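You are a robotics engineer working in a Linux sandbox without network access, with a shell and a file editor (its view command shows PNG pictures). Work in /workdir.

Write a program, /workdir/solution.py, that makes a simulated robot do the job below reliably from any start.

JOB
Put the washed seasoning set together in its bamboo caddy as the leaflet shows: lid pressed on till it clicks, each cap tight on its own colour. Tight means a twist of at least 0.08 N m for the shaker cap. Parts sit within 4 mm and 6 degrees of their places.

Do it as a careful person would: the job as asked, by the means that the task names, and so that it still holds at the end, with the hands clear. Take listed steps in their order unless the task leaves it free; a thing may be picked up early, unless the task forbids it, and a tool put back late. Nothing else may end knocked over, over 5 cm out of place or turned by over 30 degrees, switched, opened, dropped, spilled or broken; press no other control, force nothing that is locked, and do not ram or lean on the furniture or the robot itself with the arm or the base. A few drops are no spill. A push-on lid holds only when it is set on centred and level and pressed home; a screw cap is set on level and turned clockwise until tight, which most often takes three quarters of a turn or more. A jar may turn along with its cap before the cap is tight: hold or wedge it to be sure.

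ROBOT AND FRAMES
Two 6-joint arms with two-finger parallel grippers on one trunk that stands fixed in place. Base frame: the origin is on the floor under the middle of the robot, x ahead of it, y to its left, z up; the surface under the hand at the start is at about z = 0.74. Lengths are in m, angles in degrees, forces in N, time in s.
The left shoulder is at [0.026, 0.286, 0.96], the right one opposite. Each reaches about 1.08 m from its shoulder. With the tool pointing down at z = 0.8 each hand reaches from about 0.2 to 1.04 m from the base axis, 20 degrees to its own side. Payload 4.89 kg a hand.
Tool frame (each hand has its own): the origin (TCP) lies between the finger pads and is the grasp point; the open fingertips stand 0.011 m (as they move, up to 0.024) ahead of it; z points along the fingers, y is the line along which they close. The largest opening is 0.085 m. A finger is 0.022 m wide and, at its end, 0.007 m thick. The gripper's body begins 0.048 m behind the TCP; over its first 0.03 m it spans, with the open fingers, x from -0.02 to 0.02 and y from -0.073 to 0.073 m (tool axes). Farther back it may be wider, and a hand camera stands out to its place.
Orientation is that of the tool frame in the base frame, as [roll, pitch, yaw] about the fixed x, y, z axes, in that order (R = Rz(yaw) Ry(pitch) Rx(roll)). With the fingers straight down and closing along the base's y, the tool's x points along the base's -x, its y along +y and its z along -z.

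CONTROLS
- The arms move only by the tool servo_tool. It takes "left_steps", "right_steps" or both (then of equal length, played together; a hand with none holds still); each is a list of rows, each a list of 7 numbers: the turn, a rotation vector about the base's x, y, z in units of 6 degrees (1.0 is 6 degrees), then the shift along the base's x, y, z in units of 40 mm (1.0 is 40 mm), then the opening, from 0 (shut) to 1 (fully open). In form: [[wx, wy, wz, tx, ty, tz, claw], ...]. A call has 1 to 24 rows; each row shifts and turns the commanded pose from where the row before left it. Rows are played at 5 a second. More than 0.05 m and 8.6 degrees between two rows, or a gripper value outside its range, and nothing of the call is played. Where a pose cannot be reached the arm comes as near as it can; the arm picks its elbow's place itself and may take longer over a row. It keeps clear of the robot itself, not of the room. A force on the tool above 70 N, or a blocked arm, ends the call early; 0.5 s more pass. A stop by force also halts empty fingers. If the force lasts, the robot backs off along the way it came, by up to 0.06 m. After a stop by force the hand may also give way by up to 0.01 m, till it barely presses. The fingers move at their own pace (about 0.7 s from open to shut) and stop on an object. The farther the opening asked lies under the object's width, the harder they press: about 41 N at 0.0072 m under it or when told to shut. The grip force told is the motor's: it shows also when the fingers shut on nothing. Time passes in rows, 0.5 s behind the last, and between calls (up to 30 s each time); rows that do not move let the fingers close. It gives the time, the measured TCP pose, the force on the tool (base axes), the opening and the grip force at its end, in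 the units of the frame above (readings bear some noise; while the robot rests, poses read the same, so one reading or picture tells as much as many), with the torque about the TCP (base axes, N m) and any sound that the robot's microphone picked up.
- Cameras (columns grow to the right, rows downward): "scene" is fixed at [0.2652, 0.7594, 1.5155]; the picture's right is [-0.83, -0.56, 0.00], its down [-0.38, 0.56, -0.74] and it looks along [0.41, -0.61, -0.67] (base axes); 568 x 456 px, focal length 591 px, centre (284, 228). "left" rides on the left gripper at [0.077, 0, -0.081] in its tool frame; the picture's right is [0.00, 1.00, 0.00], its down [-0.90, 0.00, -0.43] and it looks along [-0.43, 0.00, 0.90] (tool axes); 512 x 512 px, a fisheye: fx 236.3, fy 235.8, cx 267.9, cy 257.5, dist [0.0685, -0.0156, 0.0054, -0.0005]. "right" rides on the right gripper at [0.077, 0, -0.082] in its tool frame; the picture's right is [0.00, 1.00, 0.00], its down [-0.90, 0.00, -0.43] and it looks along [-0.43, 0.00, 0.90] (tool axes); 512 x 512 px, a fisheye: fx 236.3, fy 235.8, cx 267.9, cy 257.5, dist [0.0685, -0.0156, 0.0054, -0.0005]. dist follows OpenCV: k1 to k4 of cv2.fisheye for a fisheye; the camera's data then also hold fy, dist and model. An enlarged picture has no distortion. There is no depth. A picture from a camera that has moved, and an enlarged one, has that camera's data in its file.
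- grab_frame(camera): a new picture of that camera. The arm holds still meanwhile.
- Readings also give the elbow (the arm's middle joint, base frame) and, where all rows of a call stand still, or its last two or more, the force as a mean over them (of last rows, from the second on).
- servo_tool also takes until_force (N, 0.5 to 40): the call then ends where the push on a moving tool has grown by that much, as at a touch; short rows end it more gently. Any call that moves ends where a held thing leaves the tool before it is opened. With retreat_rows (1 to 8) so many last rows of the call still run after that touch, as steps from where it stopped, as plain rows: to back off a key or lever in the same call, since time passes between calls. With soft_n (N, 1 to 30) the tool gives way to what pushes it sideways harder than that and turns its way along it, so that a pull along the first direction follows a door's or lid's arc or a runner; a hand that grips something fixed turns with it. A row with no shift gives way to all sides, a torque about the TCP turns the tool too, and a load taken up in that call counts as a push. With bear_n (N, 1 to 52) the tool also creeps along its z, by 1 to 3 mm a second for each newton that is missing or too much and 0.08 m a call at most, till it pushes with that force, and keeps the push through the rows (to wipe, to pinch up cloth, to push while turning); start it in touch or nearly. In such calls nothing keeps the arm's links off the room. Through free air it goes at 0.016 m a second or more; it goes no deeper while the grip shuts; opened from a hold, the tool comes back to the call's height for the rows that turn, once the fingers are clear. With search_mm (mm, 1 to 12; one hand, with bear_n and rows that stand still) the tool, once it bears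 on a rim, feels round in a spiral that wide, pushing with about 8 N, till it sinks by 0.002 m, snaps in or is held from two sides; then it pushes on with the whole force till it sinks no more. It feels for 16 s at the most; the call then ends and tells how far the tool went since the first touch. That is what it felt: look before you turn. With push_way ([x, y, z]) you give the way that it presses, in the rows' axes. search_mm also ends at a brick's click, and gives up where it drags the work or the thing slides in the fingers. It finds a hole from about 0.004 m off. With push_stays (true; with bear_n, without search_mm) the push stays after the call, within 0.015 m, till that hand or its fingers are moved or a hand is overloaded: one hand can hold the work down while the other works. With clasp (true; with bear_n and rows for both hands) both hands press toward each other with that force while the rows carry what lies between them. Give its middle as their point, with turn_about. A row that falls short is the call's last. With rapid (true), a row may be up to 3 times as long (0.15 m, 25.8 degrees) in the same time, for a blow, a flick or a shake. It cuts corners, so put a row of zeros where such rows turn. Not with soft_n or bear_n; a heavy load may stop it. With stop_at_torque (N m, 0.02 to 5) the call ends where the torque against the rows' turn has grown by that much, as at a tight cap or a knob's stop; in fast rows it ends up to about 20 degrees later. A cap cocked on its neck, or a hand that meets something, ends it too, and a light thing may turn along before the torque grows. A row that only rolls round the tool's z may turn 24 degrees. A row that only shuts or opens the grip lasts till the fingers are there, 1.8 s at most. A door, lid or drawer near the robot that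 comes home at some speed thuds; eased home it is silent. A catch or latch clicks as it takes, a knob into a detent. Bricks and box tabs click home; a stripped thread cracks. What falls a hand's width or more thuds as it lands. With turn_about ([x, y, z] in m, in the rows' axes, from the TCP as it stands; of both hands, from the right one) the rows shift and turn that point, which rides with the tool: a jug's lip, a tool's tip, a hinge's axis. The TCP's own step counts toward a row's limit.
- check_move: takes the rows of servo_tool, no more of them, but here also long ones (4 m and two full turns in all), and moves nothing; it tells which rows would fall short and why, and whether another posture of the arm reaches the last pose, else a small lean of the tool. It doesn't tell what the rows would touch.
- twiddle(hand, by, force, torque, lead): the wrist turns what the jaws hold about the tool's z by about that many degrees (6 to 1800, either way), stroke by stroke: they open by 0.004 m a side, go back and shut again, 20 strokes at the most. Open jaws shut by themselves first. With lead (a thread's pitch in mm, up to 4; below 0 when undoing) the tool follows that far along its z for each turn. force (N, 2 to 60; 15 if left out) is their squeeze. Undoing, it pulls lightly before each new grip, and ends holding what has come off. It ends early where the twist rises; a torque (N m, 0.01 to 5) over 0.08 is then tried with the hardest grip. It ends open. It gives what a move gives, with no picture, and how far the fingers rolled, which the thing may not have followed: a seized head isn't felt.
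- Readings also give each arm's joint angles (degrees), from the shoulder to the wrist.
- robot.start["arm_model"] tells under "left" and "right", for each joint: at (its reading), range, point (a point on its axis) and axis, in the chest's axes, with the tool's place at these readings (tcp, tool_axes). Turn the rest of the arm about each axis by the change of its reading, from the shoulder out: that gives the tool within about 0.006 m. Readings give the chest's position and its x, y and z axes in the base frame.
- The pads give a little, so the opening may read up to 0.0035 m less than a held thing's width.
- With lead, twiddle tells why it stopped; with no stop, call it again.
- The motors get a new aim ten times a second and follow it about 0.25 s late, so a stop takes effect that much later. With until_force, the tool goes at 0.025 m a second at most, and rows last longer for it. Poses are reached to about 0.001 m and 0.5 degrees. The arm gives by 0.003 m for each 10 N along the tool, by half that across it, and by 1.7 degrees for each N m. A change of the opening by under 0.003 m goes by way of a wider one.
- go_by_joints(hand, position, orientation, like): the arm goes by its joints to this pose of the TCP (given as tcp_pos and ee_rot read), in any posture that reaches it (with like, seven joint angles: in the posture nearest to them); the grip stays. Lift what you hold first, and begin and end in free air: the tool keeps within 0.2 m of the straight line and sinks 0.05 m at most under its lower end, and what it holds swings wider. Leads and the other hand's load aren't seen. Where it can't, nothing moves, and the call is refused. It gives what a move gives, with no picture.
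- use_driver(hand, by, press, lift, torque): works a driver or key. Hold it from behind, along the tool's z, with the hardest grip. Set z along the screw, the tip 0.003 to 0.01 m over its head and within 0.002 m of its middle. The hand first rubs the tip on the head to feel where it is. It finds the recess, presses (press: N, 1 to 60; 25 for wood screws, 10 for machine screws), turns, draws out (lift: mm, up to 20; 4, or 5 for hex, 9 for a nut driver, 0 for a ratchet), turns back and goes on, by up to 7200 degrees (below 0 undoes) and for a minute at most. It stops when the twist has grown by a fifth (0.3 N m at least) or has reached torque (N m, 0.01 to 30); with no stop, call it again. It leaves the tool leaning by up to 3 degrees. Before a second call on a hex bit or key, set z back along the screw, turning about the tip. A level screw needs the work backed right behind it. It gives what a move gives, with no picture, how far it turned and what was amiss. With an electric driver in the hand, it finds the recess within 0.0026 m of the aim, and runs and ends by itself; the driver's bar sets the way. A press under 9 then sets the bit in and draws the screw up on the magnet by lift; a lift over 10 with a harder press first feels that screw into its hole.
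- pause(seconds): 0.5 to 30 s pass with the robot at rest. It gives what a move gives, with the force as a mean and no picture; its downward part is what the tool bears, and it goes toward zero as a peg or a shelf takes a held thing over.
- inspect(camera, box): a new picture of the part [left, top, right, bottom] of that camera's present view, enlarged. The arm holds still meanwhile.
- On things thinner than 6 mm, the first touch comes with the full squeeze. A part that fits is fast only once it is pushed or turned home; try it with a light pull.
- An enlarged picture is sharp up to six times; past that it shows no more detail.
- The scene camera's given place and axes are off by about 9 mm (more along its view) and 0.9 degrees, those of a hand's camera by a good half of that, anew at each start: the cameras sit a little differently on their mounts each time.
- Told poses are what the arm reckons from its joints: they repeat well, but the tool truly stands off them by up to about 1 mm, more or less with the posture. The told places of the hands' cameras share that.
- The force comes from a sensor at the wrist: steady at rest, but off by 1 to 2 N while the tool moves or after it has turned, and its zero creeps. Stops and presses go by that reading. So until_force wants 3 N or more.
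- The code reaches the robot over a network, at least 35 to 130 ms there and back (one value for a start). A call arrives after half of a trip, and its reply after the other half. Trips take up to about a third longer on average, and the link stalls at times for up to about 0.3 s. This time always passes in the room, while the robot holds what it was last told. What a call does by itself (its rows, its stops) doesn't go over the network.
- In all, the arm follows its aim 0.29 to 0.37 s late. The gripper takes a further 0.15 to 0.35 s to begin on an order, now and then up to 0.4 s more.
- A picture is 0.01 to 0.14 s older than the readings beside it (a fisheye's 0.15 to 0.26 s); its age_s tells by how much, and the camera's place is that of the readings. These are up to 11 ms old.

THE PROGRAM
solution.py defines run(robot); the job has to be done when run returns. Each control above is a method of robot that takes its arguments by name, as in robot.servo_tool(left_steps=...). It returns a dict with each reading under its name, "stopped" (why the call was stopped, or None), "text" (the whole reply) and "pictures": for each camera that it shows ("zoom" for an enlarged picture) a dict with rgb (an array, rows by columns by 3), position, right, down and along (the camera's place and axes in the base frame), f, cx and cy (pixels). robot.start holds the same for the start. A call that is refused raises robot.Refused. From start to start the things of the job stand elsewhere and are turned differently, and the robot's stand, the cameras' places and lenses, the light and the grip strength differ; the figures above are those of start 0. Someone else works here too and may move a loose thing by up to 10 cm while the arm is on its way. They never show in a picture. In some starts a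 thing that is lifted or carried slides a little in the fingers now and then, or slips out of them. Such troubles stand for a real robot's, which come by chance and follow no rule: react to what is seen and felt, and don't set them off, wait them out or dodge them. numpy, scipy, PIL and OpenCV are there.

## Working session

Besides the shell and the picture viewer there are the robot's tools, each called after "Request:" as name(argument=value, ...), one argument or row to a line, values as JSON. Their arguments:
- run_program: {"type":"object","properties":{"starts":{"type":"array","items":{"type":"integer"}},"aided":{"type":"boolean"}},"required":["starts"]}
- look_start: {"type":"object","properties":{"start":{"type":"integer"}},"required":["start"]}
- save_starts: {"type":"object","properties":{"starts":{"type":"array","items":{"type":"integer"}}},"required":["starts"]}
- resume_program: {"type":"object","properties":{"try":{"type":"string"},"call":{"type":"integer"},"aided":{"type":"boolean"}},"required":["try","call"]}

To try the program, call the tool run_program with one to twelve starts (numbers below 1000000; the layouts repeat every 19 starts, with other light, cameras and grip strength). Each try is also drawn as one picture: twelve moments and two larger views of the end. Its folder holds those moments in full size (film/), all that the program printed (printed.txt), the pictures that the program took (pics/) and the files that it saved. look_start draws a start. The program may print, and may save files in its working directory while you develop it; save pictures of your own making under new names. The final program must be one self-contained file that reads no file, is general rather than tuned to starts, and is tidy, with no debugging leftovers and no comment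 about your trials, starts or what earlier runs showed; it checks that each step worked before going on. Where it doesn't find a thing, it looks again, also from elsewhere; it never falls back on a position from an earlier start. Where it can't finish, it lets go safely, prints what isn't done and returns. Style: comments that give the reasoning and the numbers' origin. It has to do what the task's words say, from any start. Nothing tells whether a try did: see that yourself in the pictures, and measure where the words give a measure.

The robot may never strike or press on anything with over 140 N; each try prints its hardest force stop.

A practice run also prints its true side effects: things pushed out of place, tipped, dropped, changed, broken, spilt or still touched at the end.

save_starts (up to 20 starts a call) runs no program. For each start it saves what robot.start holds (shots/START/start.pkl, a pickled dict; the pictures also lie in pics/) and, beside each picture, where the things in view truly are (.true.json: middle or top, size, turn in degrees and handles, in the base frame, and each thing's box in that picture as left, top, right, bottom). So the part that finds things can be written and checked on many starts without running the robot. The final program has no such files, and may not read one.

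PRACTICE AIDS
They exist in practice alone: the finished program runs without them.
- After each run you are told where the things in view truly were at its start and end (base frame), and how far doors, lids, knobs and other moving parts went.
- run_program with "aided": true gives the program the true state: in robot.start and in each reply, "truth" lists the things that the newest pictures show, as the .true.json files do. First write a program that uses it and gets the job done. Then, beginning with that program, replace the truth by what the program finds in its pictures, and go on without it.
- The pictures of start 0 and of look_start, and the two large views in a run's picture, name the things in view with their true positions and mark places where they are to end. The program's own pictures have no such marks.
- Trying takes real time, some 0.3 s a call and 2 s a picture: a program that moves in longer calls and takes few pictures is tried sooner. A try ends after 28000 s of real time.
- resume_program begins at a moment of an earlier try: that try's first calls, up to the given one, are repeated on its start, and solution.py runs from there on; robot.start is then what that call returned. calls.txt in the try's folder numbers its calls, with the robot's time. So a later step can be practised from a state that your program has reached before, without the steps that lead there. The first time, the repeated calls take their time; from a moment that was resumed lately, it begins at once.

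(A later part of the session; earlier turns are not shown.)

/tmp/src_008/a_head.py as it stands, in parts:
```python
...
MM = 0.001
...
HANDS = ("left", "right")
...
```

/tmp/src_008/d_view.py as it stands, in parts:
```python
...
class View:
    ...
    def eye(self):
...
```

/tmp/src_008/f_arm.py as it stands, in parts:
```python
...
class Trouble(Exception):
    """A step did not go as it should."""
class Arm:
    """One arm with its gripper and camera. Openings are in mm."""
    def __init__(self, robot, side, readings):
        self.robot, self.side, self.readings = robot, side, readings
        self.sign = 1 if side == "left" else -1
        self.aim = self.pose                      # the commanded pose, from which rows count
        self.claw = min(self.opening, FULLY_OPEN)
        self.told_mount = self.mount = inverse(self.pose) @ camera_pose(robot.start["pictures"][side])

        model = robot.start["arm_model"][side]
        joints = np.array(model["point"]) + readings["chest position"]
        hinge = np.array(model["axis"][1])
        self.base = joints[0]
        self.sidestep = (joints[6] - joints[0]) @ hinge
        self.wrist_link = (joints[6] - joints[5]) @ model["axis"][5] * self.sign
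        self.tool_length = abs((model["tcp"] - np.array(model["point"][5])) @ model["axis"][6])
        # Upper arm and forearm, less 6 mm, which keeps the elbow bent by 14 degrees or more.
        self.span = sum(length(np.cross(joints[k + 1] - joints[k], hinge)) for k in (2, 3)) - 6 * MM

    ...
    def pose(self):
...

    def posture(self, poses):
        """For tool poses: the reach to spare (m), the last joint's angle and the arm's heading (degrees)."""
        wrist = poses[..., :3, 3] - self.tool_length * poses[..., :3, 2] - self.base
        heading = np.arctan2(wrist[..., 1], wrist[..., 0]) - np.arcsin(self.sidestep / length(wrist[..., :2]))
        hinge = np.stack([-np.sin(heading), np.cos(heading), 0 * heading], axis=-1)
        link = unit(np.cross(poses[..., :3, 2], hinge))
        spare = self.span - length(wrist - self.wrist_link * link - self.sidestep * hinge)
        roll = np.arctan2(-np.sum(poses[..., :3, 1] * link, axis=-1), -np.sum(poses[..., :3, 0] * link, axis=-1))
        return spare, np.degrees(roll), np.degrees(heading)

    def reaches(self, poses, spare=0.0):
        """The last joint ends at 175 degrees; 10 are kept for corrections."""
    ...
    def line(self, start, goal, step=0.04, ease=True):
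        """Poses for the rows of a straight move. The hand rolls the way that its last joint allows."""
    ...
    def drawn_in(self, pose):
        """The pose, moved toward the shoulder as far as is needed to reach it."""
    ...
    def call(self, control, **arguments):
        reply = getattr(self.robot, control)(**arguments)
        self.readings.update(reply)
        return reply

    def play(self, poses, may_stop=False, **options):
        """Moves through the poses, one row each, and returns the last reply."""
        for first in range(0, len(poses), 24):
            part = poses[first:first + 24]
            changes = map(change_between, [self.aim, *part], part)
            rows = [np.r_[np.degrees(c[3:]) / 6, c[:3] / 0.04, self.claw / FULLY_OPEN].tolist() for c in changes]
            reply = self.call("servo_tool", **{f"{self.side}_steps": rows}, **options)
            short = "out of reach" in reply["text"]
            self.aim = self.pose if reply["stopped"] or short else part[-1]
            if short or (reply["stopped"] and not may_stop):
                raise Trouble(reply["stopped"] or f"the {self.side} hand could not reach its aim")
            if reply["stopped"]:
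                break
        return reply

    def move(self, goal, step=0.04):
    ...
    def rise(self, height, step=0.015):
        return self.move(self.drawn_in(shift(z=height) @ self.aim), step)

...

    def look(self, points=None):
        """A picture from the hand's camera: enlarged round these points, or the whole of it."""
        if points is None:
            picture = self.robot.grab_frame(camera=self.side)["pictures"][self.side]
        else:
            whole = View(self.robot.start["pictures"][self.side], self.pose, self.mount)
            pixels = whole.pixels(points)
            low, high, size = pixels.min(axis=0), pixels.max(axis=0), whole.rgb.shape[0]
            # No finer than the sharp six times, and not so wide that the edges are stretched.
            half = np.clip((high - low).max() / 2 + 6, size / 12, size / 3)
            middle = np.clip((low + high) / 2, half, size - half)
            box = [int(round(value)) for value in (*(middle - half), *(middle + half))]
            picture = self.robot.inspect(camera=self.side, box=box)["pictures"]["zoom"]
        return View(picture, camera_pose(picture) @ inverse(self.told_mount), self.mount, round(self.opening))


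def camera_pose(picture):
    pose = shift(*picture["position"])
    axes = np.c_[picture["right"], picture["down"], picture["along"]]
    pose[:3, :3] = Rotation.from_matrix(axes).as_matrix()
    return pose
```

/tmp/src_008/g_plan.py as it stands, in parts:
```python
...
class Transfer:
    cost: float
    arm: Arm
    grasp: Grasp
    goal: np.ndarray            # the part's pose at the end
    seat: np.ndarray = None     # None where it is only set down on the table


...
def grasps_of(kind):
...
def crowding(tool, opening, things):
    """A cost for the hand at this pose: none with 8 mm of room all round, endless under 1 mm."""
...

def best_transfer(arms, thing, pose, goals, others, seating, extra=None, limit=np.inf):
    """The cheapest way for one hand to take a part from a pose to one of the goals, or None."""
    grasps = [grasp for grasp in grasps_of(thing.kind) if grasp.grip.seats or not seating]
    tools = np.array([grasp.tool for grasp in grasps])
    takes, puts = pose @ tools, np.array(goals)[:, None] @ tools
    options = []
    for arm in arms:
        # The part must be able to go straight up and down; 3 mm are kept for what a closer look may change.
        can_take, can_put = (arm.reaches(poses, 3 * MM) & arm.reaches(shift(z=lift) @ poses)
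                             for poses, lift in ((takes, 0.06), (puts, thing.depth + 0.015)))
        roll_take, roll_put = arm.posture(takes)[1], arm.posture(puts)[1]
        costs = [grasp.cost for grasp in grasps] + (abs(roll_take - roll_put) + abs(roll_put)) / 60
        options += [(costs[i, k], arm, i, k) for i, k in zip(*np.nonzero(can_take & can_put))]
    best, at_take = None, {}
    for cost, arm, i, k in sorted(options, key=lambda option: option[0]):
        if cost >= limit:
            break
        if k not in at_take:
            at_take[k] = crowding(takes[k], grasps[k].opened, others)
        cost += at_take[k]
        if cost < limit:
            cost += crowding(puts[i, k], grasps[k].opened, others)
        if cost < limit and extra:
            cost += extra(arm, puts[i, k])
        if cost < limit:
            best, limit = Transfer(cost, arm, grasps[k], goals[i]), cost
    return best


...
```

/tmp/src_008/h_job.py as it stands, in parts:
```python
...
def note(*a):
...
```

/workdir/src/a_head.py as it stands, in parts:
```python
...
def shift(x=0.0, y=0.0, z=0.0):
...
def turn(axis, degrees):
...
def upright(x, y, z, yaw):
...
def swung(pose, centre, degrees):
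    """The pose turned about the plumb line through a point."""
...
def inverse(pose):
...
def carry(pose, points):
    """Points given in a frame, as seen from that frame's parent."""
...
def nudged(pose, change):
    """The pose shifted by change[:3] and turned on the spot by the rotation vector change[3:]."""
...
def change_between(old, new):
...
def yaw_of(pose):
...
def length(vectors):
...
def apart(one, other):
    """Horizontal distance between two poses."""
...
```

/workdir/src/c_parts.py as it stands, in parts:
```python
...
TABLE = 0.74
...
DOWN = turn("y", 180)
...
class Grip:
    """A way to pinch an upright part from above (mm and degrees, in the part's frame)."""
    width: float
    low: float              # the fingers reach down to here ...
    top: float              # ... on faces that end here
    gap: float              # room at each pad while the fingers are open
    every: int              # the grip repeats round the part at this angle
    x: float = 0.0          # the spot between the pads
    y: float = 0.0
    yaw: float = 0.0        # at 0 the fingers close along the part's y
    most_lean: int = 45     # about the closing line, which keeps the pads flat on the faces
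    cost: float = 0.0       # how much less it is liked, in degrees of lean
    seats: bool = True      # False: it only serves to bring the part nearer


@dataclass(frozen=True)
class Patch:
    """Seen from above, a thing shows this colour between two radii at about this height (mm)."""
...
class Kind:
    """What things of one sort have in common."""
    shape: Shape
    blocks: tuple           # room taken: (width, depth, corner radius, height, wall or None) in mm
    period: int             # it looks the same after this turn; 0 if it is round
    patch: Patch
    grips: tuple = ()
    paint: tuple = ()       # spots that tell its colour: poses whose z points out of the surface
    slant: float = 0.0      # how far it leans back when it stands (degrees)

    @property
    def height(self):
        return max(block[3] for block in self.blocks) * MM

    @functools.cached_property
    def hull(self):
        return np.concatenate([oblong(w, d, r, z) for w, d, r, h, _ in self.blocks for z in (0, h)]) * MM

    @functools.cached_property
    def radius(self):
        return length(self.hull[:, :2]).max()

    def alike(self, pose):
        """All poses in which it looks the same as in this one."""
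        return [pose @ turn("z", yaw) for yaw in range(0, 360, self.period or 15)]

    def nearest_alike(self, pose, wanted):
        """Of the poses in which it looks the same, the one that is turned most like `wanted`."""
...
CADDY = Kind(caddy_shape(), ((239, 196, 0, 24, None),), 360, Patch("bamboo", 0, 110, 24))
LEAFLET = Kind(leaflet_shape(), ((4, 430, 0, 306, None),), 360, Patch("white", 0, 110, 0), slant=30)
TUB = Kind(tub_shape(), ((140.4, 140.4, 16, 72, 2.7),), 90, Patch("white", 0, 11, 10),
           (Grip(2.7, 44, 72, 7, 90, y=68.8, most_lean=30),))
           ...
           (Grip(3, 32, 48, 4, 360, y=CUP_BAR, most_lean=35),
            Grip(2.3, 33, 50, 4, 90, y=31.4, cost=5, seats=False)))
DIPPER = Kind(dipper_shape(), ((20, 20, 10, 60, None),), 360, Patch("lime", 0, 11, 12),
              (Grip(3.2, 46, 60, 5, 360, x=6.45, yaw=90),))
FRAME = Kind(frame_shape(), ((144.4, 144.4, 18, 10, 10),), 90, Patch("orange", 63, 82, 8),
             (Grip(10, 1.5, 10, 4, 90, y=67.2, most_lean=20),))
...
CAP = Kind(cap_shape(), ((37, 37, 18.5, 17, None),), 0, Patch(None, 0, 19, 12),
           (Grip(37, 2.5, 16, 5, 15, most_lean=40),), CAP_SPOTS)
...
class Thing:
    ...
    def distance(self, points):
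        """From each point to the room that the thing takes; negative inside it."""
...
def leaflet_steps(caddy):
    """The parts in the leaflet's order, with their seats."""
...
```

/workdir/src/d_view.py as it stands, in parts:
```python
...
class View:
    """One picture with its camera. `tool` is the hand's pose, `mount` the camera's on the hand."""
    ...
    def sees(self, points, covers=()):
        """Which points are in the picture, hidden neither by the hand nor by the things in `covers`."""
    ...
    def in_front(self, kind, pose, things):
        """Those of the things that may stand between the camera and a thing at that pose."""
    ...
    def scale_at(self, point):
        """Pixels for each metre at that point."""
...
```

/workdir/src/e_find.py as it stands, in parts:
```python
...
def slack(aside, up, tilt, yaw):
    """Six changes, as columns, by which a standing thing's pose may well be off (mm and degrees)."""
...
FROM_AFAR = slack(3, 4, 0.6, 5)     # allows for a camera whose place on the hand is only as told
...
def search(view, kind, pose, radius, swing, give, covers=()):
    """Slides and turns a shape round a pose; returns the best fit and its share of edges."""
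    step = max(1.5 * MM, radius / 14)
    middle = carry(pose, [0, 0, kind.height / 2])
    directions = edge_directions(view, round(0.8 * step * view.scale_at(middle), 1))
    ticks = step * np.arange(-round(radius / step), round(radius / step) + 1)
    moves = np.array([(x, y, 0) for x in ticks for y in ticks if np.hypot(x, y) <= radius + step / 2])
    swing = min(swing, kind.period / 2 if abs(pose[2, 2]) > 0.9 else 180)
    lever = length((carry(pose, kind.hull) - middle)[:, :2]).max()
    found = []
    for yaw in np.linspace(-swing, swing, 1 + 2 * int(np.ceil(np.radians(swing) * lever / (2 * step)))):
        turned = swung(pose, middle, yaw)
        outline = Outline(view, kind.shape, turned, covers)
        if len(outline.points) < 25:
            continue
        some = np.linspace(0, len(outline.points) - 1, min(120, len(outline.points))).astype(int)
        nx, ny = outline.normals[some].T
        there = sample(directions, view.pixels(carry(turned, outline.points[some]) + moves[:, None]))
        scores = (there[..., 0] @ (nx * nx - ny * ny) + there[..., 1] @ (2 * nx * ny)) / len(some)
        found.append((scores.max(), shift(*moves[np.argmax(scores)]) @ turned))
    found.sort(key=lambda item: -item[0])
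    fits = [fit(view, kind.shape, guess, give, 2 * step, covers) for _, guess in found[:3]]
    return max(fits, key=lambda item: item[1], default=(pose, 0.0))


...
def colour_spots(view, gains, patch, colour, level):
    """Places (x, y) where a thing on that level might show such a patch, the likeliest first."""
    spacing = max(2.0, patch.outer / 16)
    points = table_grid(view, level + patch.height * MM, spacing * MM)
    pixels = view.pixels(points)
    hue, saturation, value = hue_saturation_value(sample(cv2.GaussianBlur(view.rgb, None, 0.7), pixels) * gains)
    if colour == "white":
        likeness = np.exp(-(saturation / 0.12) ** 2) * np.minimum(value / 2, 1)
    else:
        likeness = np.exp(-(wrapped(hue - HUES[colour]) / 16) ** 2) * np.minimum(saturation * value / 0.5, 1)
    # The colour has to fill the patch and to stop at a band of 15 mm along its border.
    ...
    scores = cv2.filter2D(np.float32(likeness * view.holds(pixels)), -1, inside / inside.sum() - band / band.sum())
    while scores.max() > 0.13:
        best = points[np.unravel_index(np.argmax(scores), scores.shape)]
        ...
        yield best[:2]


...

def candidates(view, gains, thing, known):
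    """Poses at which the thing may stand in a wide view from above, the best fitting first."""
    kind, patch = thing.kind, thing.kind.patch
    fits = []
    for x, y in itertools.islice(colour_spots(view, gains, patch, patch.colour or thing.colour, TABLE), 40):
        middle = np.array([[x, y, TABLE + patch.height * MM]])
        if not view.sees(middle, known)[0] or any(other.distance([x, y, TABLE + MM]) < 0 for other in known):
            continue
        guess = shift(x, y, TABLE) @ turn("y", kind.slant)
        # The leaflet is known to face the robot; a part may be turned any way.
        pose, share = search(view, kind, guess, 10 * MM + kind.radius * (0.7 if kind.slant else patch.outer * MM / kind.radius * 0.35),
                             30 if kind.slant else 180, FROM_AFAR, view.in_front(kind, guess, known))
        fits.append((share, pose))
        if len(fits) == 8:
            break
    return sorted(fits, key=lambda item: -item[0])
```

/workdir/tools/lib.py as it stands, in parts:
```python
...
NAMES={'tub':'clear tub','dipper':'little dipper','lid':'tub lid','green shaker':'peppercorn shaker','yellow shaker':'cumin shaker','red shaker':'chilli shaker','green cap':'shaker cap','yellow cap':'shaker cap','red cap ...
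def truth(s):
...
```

```bash
cd /workdir && python3 - <<'EOF'
s=open('src/e_find.py').read()
s=s.replace('''    step = max(1.5 * MM, radius / 14)
    middle = carry(pose, [0, 0, kind.height / 2])
''','''    middle = carry(pose, [0, 0, kind.height / 2])
    step = max(1.5 * MM, 1.6 / view.scale_at(middle), radius / 12)
''')
s=s[:s.index("def candidates(")]
s+='''def candidates(view, gains, thing, known):
    """Poses at which the thing may stand in a wide view from above, the best fitting first."""
    kind, patch = thing.kind, thing.kind.patch
    fits = []
    for x, y in itertools.islice(colour_spots(view, gains, patch, patch.colour or thing.colour, TABLE), 40):
        guess = shift(x, y, TABLE)
        covers = view.in_front(kind, guess, known)
        taken = any(other.distance([x, y, TABLE + MM]) < 0 for other in known)
        if taken or not view.sees(carry(guess, [[0, 0, patch.height * MM]]), covers)[0]:
            continue
        fits.append(search(view, kind, guess, (8 + 0.4 * patch.outer) * MM, 180, FROM_AFAR, covers))
        if len(fits) == 8:
            break
    # In a wide view the real thing shows 0.6 of its edges or more.
    return [pose for pose, share in sorted(fits, key=lambda item: -item[1]) if share > 0.5]


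def true_mount(told, sightings):
    """The camera's place on the hand at which all sightings of one standing thing agree.

    A sighting is the tool's pose and the thing's pose as the camera saw it. Also returns where
    the thing stands and the largest distance by which a sighting still disagrees.
    """
    def misses(values):
        mount, standing = nudged(told, values[:6]), upright(*values[6:8], TABLE, values[8])
        return np.array([change_between(standing, tool @ mount @ seen) for tool, seen in sightings])

    def weighed(values):
        # A sighting is good to about 0.3 mm and 0.2 degrees, the told mount to 5 mm and 0.6 degrees.
        return np.r_[(misses(values) / np.diag(slack(0.3, 0.3, 0.2, 0.2))).ravel(),
                     values[:6] / np.diag(slack(5, 5, 0.6, 0.6))]

    first = sightings[0][0] @ told @ sightings[0][1]
    best = least_squares(weighed, np.r_[np.zeros(6), first[:2, 3], yaw_of(first)], x_scale="jac").x
    note("    misses", (misses(best) * [1e3, 1e3, 1e3, 57, 57, 57]).round(1).tolist())  #dev
    return nudged(told, best[:6]), upright(*best[6:8], TABLE, best[8]), length(misses(best)[:, :3]).max()


'''
s=s.replace('''    while scores.max() > 0.13:''','''    # Beyond 42 degrees from straight down, things hide each other too much.
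    scores[length(points[..., :2] - view.eye[:2]) > 0.9 * (view.eye[2] - TABLE)] = 0
    while scores.max() > 0.13:''')
open('src/e_find.py','w').write(s)

s=open('src/c_parts.py').read()
s=s.replace('''    patch: Patch
''','''    patch: Patch = None
''').replace('''    slant: float = 0.0      # how far it leans back when it stands (degrees)
''','').replace(''', 360, Patch("white", 0, 110, 0), slant=30)''',''', 360)''')
open('src/c_parts.py','w').write(s)

s=open('src/f_arm.py').read()
s=s.replace('''        self.told_mount = self.mount = inverse(self.pose) @ camera_pose(robot.start["pictures"][side])
''','''        self.told_mount = self.mount = inverse(self.pose) @ camera_pose(robot.start["pictures"][side])
        self.calibrated = False
''')
s=s.replace('''    def posture(self, poses):''','''    @property
    def twist(self):
        """The torque about the plumb line, positive where it opposes a clockwise turn."""
        return self.readings[f"{self.side}_ft_torque"][2]

    def grips(self, width):
        """Whether the fingers have shut on something that wide; the pads give by up to 3.5 mm."""
        return max(width - 4, 1.0) < self.opening < width + 3

    def posture(self, poses):''')
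s=s.replace('''        reply = getattr(self.robot, control)(**arguments)
        self.readings.update(reply)
''','''        try:
            reply = getattr(self.robot, control)(**arguments)
        except self.robot.Refused as refusal:
            raise Trouble(f"{control} was refused: {refusal}") from refusal
        self.readings.update(reply)
''')
s=s.replace('''            part = poses[first:first + 24]''','''            part = [self.drawn_in(pose) for pose in poses[first:first + 24]]''')
s=s.replace("return self.move(self.drawn_in(shift(z=height) @ self.aim), step)","return self.move(shift(z=height) @ self.aim, step)")
old=s[s.index("    def look(self"):s.index("def camera_pose")]
s=s.replace(old,'''    def look(self, points=None):
        """A picture from the hand's camera, enlarged round these points if they lie close enough together."""
        opening = round(max(self.opening, 0))
        picture = None
        if points is not None:
            whole = View(self.robot.start["pictures"][self.side], self.pose, self.mount, opening)
            pixels = whole.pixels(points)
            low, high, size = pixels.min(axis=0), pixels.max(axis=0), whole.rgb.shape[0]
            # No finer than the sharp six times; a wide box would be stretched at its edges and gain nothing.
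            half = max((high - low).max() / 2 + 8, size / 12)
            if half < size / 3.6:
                middle = np.clip((low + high) / 2, half, size - half)
                box = [int(round(value)) for value in (*(middle - half), *(middle + half))]
                picture = self.call("inspect", camera=self.side, box=box)["pictures"]["zoom"]
        if picture is None:
            picture = self.call("grab_frame", camera=self.side)["pictures"][self.side]
        return View(picture, camera_pose(picture) @ inverse(self.told_mount), self.mount, opening)


''')
open('src/f_arm.py','w').write(s)

s=open('src/g_plan.py').read()
s=s.replace('''    seat: np.ndarray = None     # None where it is only set down on the table
''','''    seat: np.ndarray = None     # the same in its base's frame; None where it is only set on the table
''').replace('''    cost: float
    arm: Arm
''','''    cost: float
    thing: Thing
    arm: Arm
''')
s=s[:s.index("def best_transfer(")]
s+='''STROKE_STEP = 7.5       # degrees in a row; the limit is 8.6
THREAD = 560            # degrees from setting a cap on to tight


def stroke(arm, tool, opening, centre, step, others):
    """The poses through which a hand can swing on about a cap's plumb line."""
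    poses = np.array([swung(tool, centre, angle) for angle in np.arange(step, 360 * np.sign(step), step)])
    poses = poses[:np.argmin(arm.reaches(poses, 2 * MM))]
    return list(itertools.takewhile(lambda pose: crowding(pose, opening, others) < 25, poses))


def screwing_cost(arm, tool, opening, centre, others):
    """Five for each stroke. A leaning hand swings on a cone, of which the arm reaches only a part."""
    ahead, back = (STROKE_STEP * len(stroke(arm, tool, opening, centre, step, others))
                   for step in (-STROKE_STEP, STROKE_STEP))
    return 5 * (THREAD - ahead) / (ahead + back) if ahead >= 45 else np.inf


def best_transfer(arms, grasps, thing, start, goals, others, seating, limit=np.inf):
    """The cheapest way for one hand to bring a part to one of the goals, or None. No start: it is in the hand."""
    grasps = [grasp for grasp in grasps if grasp.grip.seats or not seating]
    if not grasps:
        return None
    goals = [pose for goal in goals for pose in thing.kind.alike(goal)]
    tools = np.array([grasp.tool for grasp in grasps])
    puts = np.array(goals)[:, None] @ tools
    options = []
    for arm in arms:
        # The part must be able to go straight up and down; 3 mm are kept for what a closer look may change.
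        spare = 0 if start is None else 3 * MM
        able = arm.reaches(puts, spare) & arm.reaches(shift(z=thing.depth * seating + 0.012) @ puts, spare)
        roll = arm.posture(puts)[1]
        costs = [grasp.cost for grasp in grasps] + abs(roll) / 60
        if start is not None:
            takes = start @ tools
            able &= arm.reaches(takes, spare) & arm.reaches(shift(z=0.05) @ takes) & (takes[:, 2, 2] < -0.6)
            costs += abs(arm.posture(takes)[1] - roll) / 60
        options += [(costs[i, k], arm, i, k) for i, k in zip(*np.nonzero(able))]
    best, at_start, at_goal = None, {}, {}
    for cost, arm, i, k in sorted(options, key=lambda option: option[0]):
        if cost >= limit:
            break
        opened = grasps[k].opened
        if k not in at_start:
            at_start[k] = 0 if start is None else crowding(start @ tools[k], opened, others)
        cost += at_start[k]
        if cost >= limit:
            continue
        key = arm.side, opened, (puts[i, k].round(4) + 0.0).tobytes()
        if key not in at_goal:
            at_goal[key] = crowding(puts[i, k], opened, others)
            if seating and thing.kind is CAP:
                at_goal[key] += screwing_cost(arm, puts[i, k], opened, goals[i][:3, 3], others)
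        cost += at_goal[key]
        if cost < limit:
            best, limit = Transfer(cost, thing, arm, grasps[k], goals[i]), cost
    return best


def resting_places(arms, thing, others, area):
    """Some free places on the table for a part on its way, each with a cost; the best first.

    `area` is a polygon that is known to be table. A place should leave 40 mm for the fingers
    and lie where both hands reach it upright.
    """
    low, high = area.min(axis=0), area.max(axis=0)
    grid = itertools.product(np.arange(low[0], high[0], 0.015), np.arange(low[1], high[1], 0.015))
    spots = np.array([(x, y, TABLE + 5 * MM) for x, y in grid if cv2.pointPolygonTest(area, (x, y), False) >= 0])
    room = np.full(len(spots), 1.0)
    for other in others:
        room = np.minimum(room, other.distance(spots) - thing.kind.radius)
        if other.kind in (FRAME, TUB):
            room[length(spots - other.pose[:3, 3]) < other.kind.radius] = 0
    spots = spots[:, :2]
    farthest = np.max([length(spots - arm.base[:2]) for arm in arms], axis=0)
    costs = 600 * np.maximum(0, 0.04 - room) + 100 * np.maximum(0, farthest - 0.86)
    costs += 10 * (length(spots - thing.base.pose[:2, 3]) + length(spots - thing.pose[:2, 3]))
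    costs[room < 0.012] = np.inf
    for _ in range(8):
        k = np.argmin(costs)
        if costs[k] < np.inf:
            for yaw in range(0, thing.kind.period or 1, 30):
                yield upright(*spots[k], TABLE, yaw), costs[k]
        costs[length(spots - spots[k]) < 0.06] = np.inf


def plan(arms, thing, goals, others, area, begun=None):
    """The next transfer for a part: to one of its seats, or first to a place from where that goes better.

    If the part is in a hand already, `begun` is the transfer that it was taken for.
    """
    if begun:
        first_leg = functools.partial(best_transfer, [begun.arm], [begun.grasp], thing, None)
    else:
        first_leg = functools.partial(best_transfer, arms, grasps_of(thing.kind), thing, thing.pose)
    best, limit = first_leg(goals, others, True) if goals else None, np.inf
    if best:
        best.seat = inverse(thing.base.pose) @ best.goal
        # Setting a part down on the way is worth it only if it saves 25 degrees of lean or the like.
        limit = 0 if begun else best.cost - 25
    for place, cost in resting_places(arms, thing, others, area) if limit > 0 else ():
        first = cost < limit and first_leg([place], others, False, limit - cost)
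        if not first:
            continue
        cost += first.cost
        if goals:
            second = best_transfer(arms, grasps_of(thing.kind), thing, place, goals, others, True, limit - cost)
            cost += second.cost if second else np.inf
        if cost < limit:
            best, limit = first, cost
    return best


'''
open('src/g_plan.py','w').write(s)
EOF
cat > exp/plantest.py <<'EOF'
exec(open('/workdir/tools/lib.py').read())
for s in (map(int,sys.argv[1:]) if sys.argv[1:] else range(19)):
    d=pickle.load(open(f'shots/{s}/start.pkl','rb')); robot=types.SimpleNamespace(start=d)
    arms=[Arm(robot,h,dict(d)) for h in HANDS]
    if s==0:
        for a in arms: print(a.base,a.sidestep,a.wrist_link,a.tool_length,a.span)
    caddy=Thing('caddy',CADDY); parts=leaflet_steps(caddy); T=truth(s)
    for p in [caddy]+parts:
        t=[t for t in T if t['name']==NAMES.get(p.name,p.name)][0]; T.remove(t); p.pose=upright(*t['centre'][:2],TABLE,t['yaw'])
    lf=Thing('leaflet',LEAFLET,pose=shift(caddy.pose[0,3]+0.2,caddy.pose[1,3],TABLE)@turn('y',30))
    area=cv2.convexHull(np.float32([p.pose[:2,3] for p in parts]))[:,0]
    out=[];t0=time.time()
    for p in parts:
        others=[o for o in [caddy,lf]+parts if o is not p]
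        goals=[p.base.pose@q for q in p.seats if not any(o.seated and o.kind is p.kind and apart(o.pose,p.base.pose@q)<0.01 for o in others)]
        txt=''
        for k in range(4):
            tr=plan(arms,p,goals,others,area)
            if tr is None: txt+='NONE'; p.pose=goals[0]; break
            txt+=f"{tr.arm.side[0].upper()}{tr.grasp.lean}{'*' if tr.grasp.grip.cost else ''}"+(f"({tr.cost-tr.grasp.cost:.0f})" if tr.cost-tr.grasp.cost>9 else ''); p.pose=tr.goal
            if tr.seat is not None:
                if len(p.seats)==1: p.pose=goals[0]
                break
            txt+='>'
        p.seated=True; out.append(p.name.split()[-1][:2]+':'+txt)
    print(s,' '.join(out),'%.0fs'%(time.time()-t0))
EOF
mv src/h_job.py /tmp/h_old.py; export OMP_NUM_THREADS=1 OPENBLAS_NUM_THREADS=1; python3 exp/plantest.py
```

```text
[0.06 0.42 0.96] -0.13396743999999997 0.09997518 0.24210072 0.8110372537002655
[ 0.06 -0.42  0.96] 0.13382830999999998 0.09992364000000001 0.24204575 0.8110195260250985
0 tu:L0 we:L0 cu:L0 cu:R0 cu:L0 cu:R0 di:L0(31) fr:L0 li:L0 sh:R0 sh:R0 sh:R0 ca:L0 ca:L0 ca:R0 19s
1 tu:L0 we:L0 cu:R0*>L0 cu:R25*>L0 cu:L-5 cu:R0>L0 di:L0(29) fr:L0 li:L0 sh:R0 sh:R0 sh:R-10 ca:L0 ca:R0 ca:L-15(19) 15s
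2 tu:L0 we:R5 cu:R0 cu:R0 cu:R10 cu:L0 di:L0(30) fr:L0 li:L0 sh:R0 sh:R0 sh:R0 ca:L0 ca:R0 ca:R-5(13) 13s
3 tu:L0 we:L0 cu:R-10*>L0 cu:R10 cu:R0>L0 cu:L0 di:R10(33) fr:L0 li:L0 sh:R0 sh:R0 sh:R-5 ca:R0 ca:R0 ca:R-10(20) 13s
4 tu:L0 we:R0 cu:R0 cu:R0 cu:R0 cu:R0 di:R0(31) fr:R0 li:L0 sh:R0 sh:R0 sh:R0 ca:L0 ca:R0 ca:R0 15s
5 tu:L0 we:L0 cu:L0 cu:R0 cu:L0 cu:R15(10) di:L0(29) fr:L0 li:L0 sh:R10 sh:R0 sh:L-5 ca:R0 ca:R0 ca:L0 12s
6 tu:L0 we:L0 cu:L0 cu:R0*>L0 cu:L0 cu:R15 di:L0(31) fr:L0 li:L0 sh:R0 sh:R0 sh:R10 ca:R0 ca:L0 ca:L0 19s
7 tu:L0 we:L0 cu:R0 cu:R0 cu:R0 cu:R0 di:R0(34) fr:L0 li:L0 sh:R0 sh:R0 sh:R0 ca:L0 ca:R0 ca:R0 15s
8 tu:L0 we:L0 cu:R15>L0 cu:L0 cu:R0>L-5 cu:L25(33) di:L0(31) fr:L0 li:L0 sh:R0 sh:R-5 sh:R20 ca:R0 ca:R-5(16) ca:R-25(24) 13s
9 tu:L0 we:L0 cu:R0 cu:R0 cu:L0 cu:R0 di:L-10>R0(32) fr:L0 li:L0 sh:R0 sh:R0 sh:R0 ca:R0 ca:L0 ca:R0 21s
10 tu:L0 we:L15 cu:R-10 cu:R15(12) cu:R0>L0 cu:L0 di:L0(30) fr:L0 li:L0 sh:L0 sh:L0 sh:L0 ca:L0 ca:R0 ca:L0 15s
11 tu:L0 we:L0 cu:L0 cu:R0 cu:L0 cu:L0 di:L0(32) fr:L0 li:L0 sh:R0 sh:R0 sh:R-20 ca:L0 ca:R0 ca:R0 16s
12 tu:L0 we:L0 cu:R0 cu:R10 cu:R0>L0 cu:L0 di:R10(32) fr:L0 li:L0 sh:R0 sh:R0 sh:R-5 ca:L0 ca:R0 ca:R-10(20) 16s
13 tu:L0 we:R0 cu:R0 cu:R0 cu:L0 cu:R0 di:L0(30) fr:L0 li:L0 sh:R0 sh:L0 sh:R0 ca:R0 ca:R0 ca:R0 15s
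14 tu:L0 we:L0 cu:L0 cu:L-15 cu:R0*>L0 cu:R15 di:L0(31) fr:L0 li:L0 sh:L0 sh:L0 sh:L0 ca:L0 ca:L0 ca:L0 16s
15 tu:L0 we:L0 cu:R-15 cu:L0 cu:L0 cu:R0>L15 di:R-40(31) fr:L0 li:L0 sh:R0 sh:R10 sh:R-20* ca:R0 ca:L-10(19) ca:L-30(25) 13s
16 tu:L0 we:L0 cu:R10*>L0 cu:R0 cu:R10 cu:R0>L0 di:L0(30) fr:L0 li:L0 sh:R0 sh:R0 sh:R-5 ca:L0 ca:R0 ca:R-10(20) 13s
17 tu:L0 we:L0 cu:R0 cu:R0 cu:L0 cu:R0 di:R40>L0(30) fr:L0 li:L0 sh:R0 sh:R0 sh:R0 ca:R0 ca:L0 ca:R0 19s
18 tu:L0 we:L0 cu:R-5 cu:R-20(16) cu:R20>L0 cu:R0>L0 di:L0(31) fr:L0 li:L0 sh:L0 sh:R0 sh:R10 ca:R0 ca:R0 ca:L-15(19) 13s
```

```bash
cd /workdir && python3 - <<'EOF'
s=open('src/c_parts.py').read()
s=s.replace("Grip(2.3, 33, 50, 4, 90, y=31.4, cost=5, seats=False)","Grip(2.3, 33, 50, 4, 90, y=31.4, cost=8)")
s=s.replace("(Grip(3.2, 46, 60, 5, 360, x=6.45, yaw=90),))","(Grip(3.2, 48.5, 60, 5, 360, x=6.45, yaw=90, most_lean=15),\n               Grip(3.2, 36, 56, 5, 360, x=6.45, yaw=90)))")
s=s.replace("    seats: bool = True      # False: it only serves to bring the part nearer\n","")
open('src/c_parts.py','w').write(s)
s=open('src/g_plan.py').read()
s=s.replace('''    grasps = [grasp for grasp in grasps if grasp.grip.seats or not seating]
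    if not grasps:
        return None
''','')
s=s.replace('''def plan(arms''','''def free_seats(arms, thing, others):
    """Where a part may go. Far seats come first, while their neighbours leave room for any grip."""
    seats = [thing.base.pose @ seat for seat in thing.seats]
    seats = [seat for seat in seats if not any(other.seated and other.kind is thing.kind
                                               and apart(other.pose, seat) < 0.02 for other in others)]
    far = [seat for seat in seats if all(arm.posture(shift(z=0.14) @ seat @ DOWN)[0] < 0 for arm in arms)]
    return far or seats


def plan(arms''')
open('src/g_plan.py','w').write(s)
s=open('exp/plantest.py').read()
import re
s=re.sub(r"goals=\[p.base.*\n","goals=free_seats(arms,p,others)\n",s)
open('exp/plantest.py','w').write(s)
EOF
export OMP_NUM_THREADS=1 OPENBLAS_NUM_THREADS=1; (python3 exp/plantest.py 1 3 8 9 > /tmp/a.txt 2>&1 &  python3 exp/plantest.py 10 15 17 18 > /tmp/b.txt 2>&1; wait); cat /tmp/a.txt /tmp/b.txt
```

```text
1 tu:L0 we:L0 cu:R-10* cu:R25*>L0 cu:L-5 cu:R0>L0 di:L0(11) fr:L0 li:L0 sh:R0 sh:R0 sh:R-10 ca:L0 ca:R0 ca:L-15(19) 14s
3 tu:L0 we:L0 cu:R-10* cu:R0 cu:R15* cu:L0 di:R10(15) fr:L0 li:L0 sh:R0 sh:R0 sh:R-5 ca:R0 ca:R0 ca:R-10(20) 10s
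8 tu:L0 we:L0 cu:R30*(17) cu:L10* cu:R10 cu:R0>L0 di:L0(13) fr:L0 li:L0 sh:R0 sh:R-5 sh:R20 ca:R0 ca:R-5(16) ca:R-25(24) 11s
9 tu:L0 we:L0 cu:R0 cu:R0 cu:L0 cu:R0 di:L-10>R0(14) fr:L0 li:L0 sh:R0 sh:R0 sh:R0 ca:R0 ca:L0 ca:R0 15s
10 tu:L0 we:L15 cu:R-10 cu:R15(12) cu:R0>L0 cu:L0 di:L0(12) fr:L0 li:L0 sh:L0 sh:L0 sh:L0 ca:L0 ca:R0 ca:L0 14s
15 tu:L0 we:L0 cu:R0>L0* cu:L0 cu:L0 cu:R-15 di:R-40>L0(12) fr:L0 li:L0 sh:R0 sh:R10 sh:R-20* ca:R0 ca:L-10(19) ca:L-30(25) 13s
17 tu:L0 we:L0 cu:R0 cu:R0 cu:L0 cu:R0 di:NONE fr:L0 li:L0 sh:R0 sh:R0 sh:R0 ca:R0 ca:L0 ca:R0 13s
18 tu:L0 we:L0 cu:R-5 cu:R-20(16) cu:R20>L0 cu:R0>L0 di:L0(13) fr:L0 li:L0 sh:L0 sh:R0 sh:R10 ca:R0 ca:R0 ca:L-15(19) 11s
```

```bash
cd /workdir && grep '   !' runs/008_start0/log.txt | sed 's/^\[[0-9]* [0-9]*s\]//' | sed 's/[0-9.]\+/N/g' | sort | uniq -c | sort -rn | cut -c1-400 | head -20
```

```text
      3     ! servo_tool ['stopped in row N (right hand): the torque grew by the amount asked; the commanded pose is now the measured one']
      1     ! servo_tool ['heard: snap']
```

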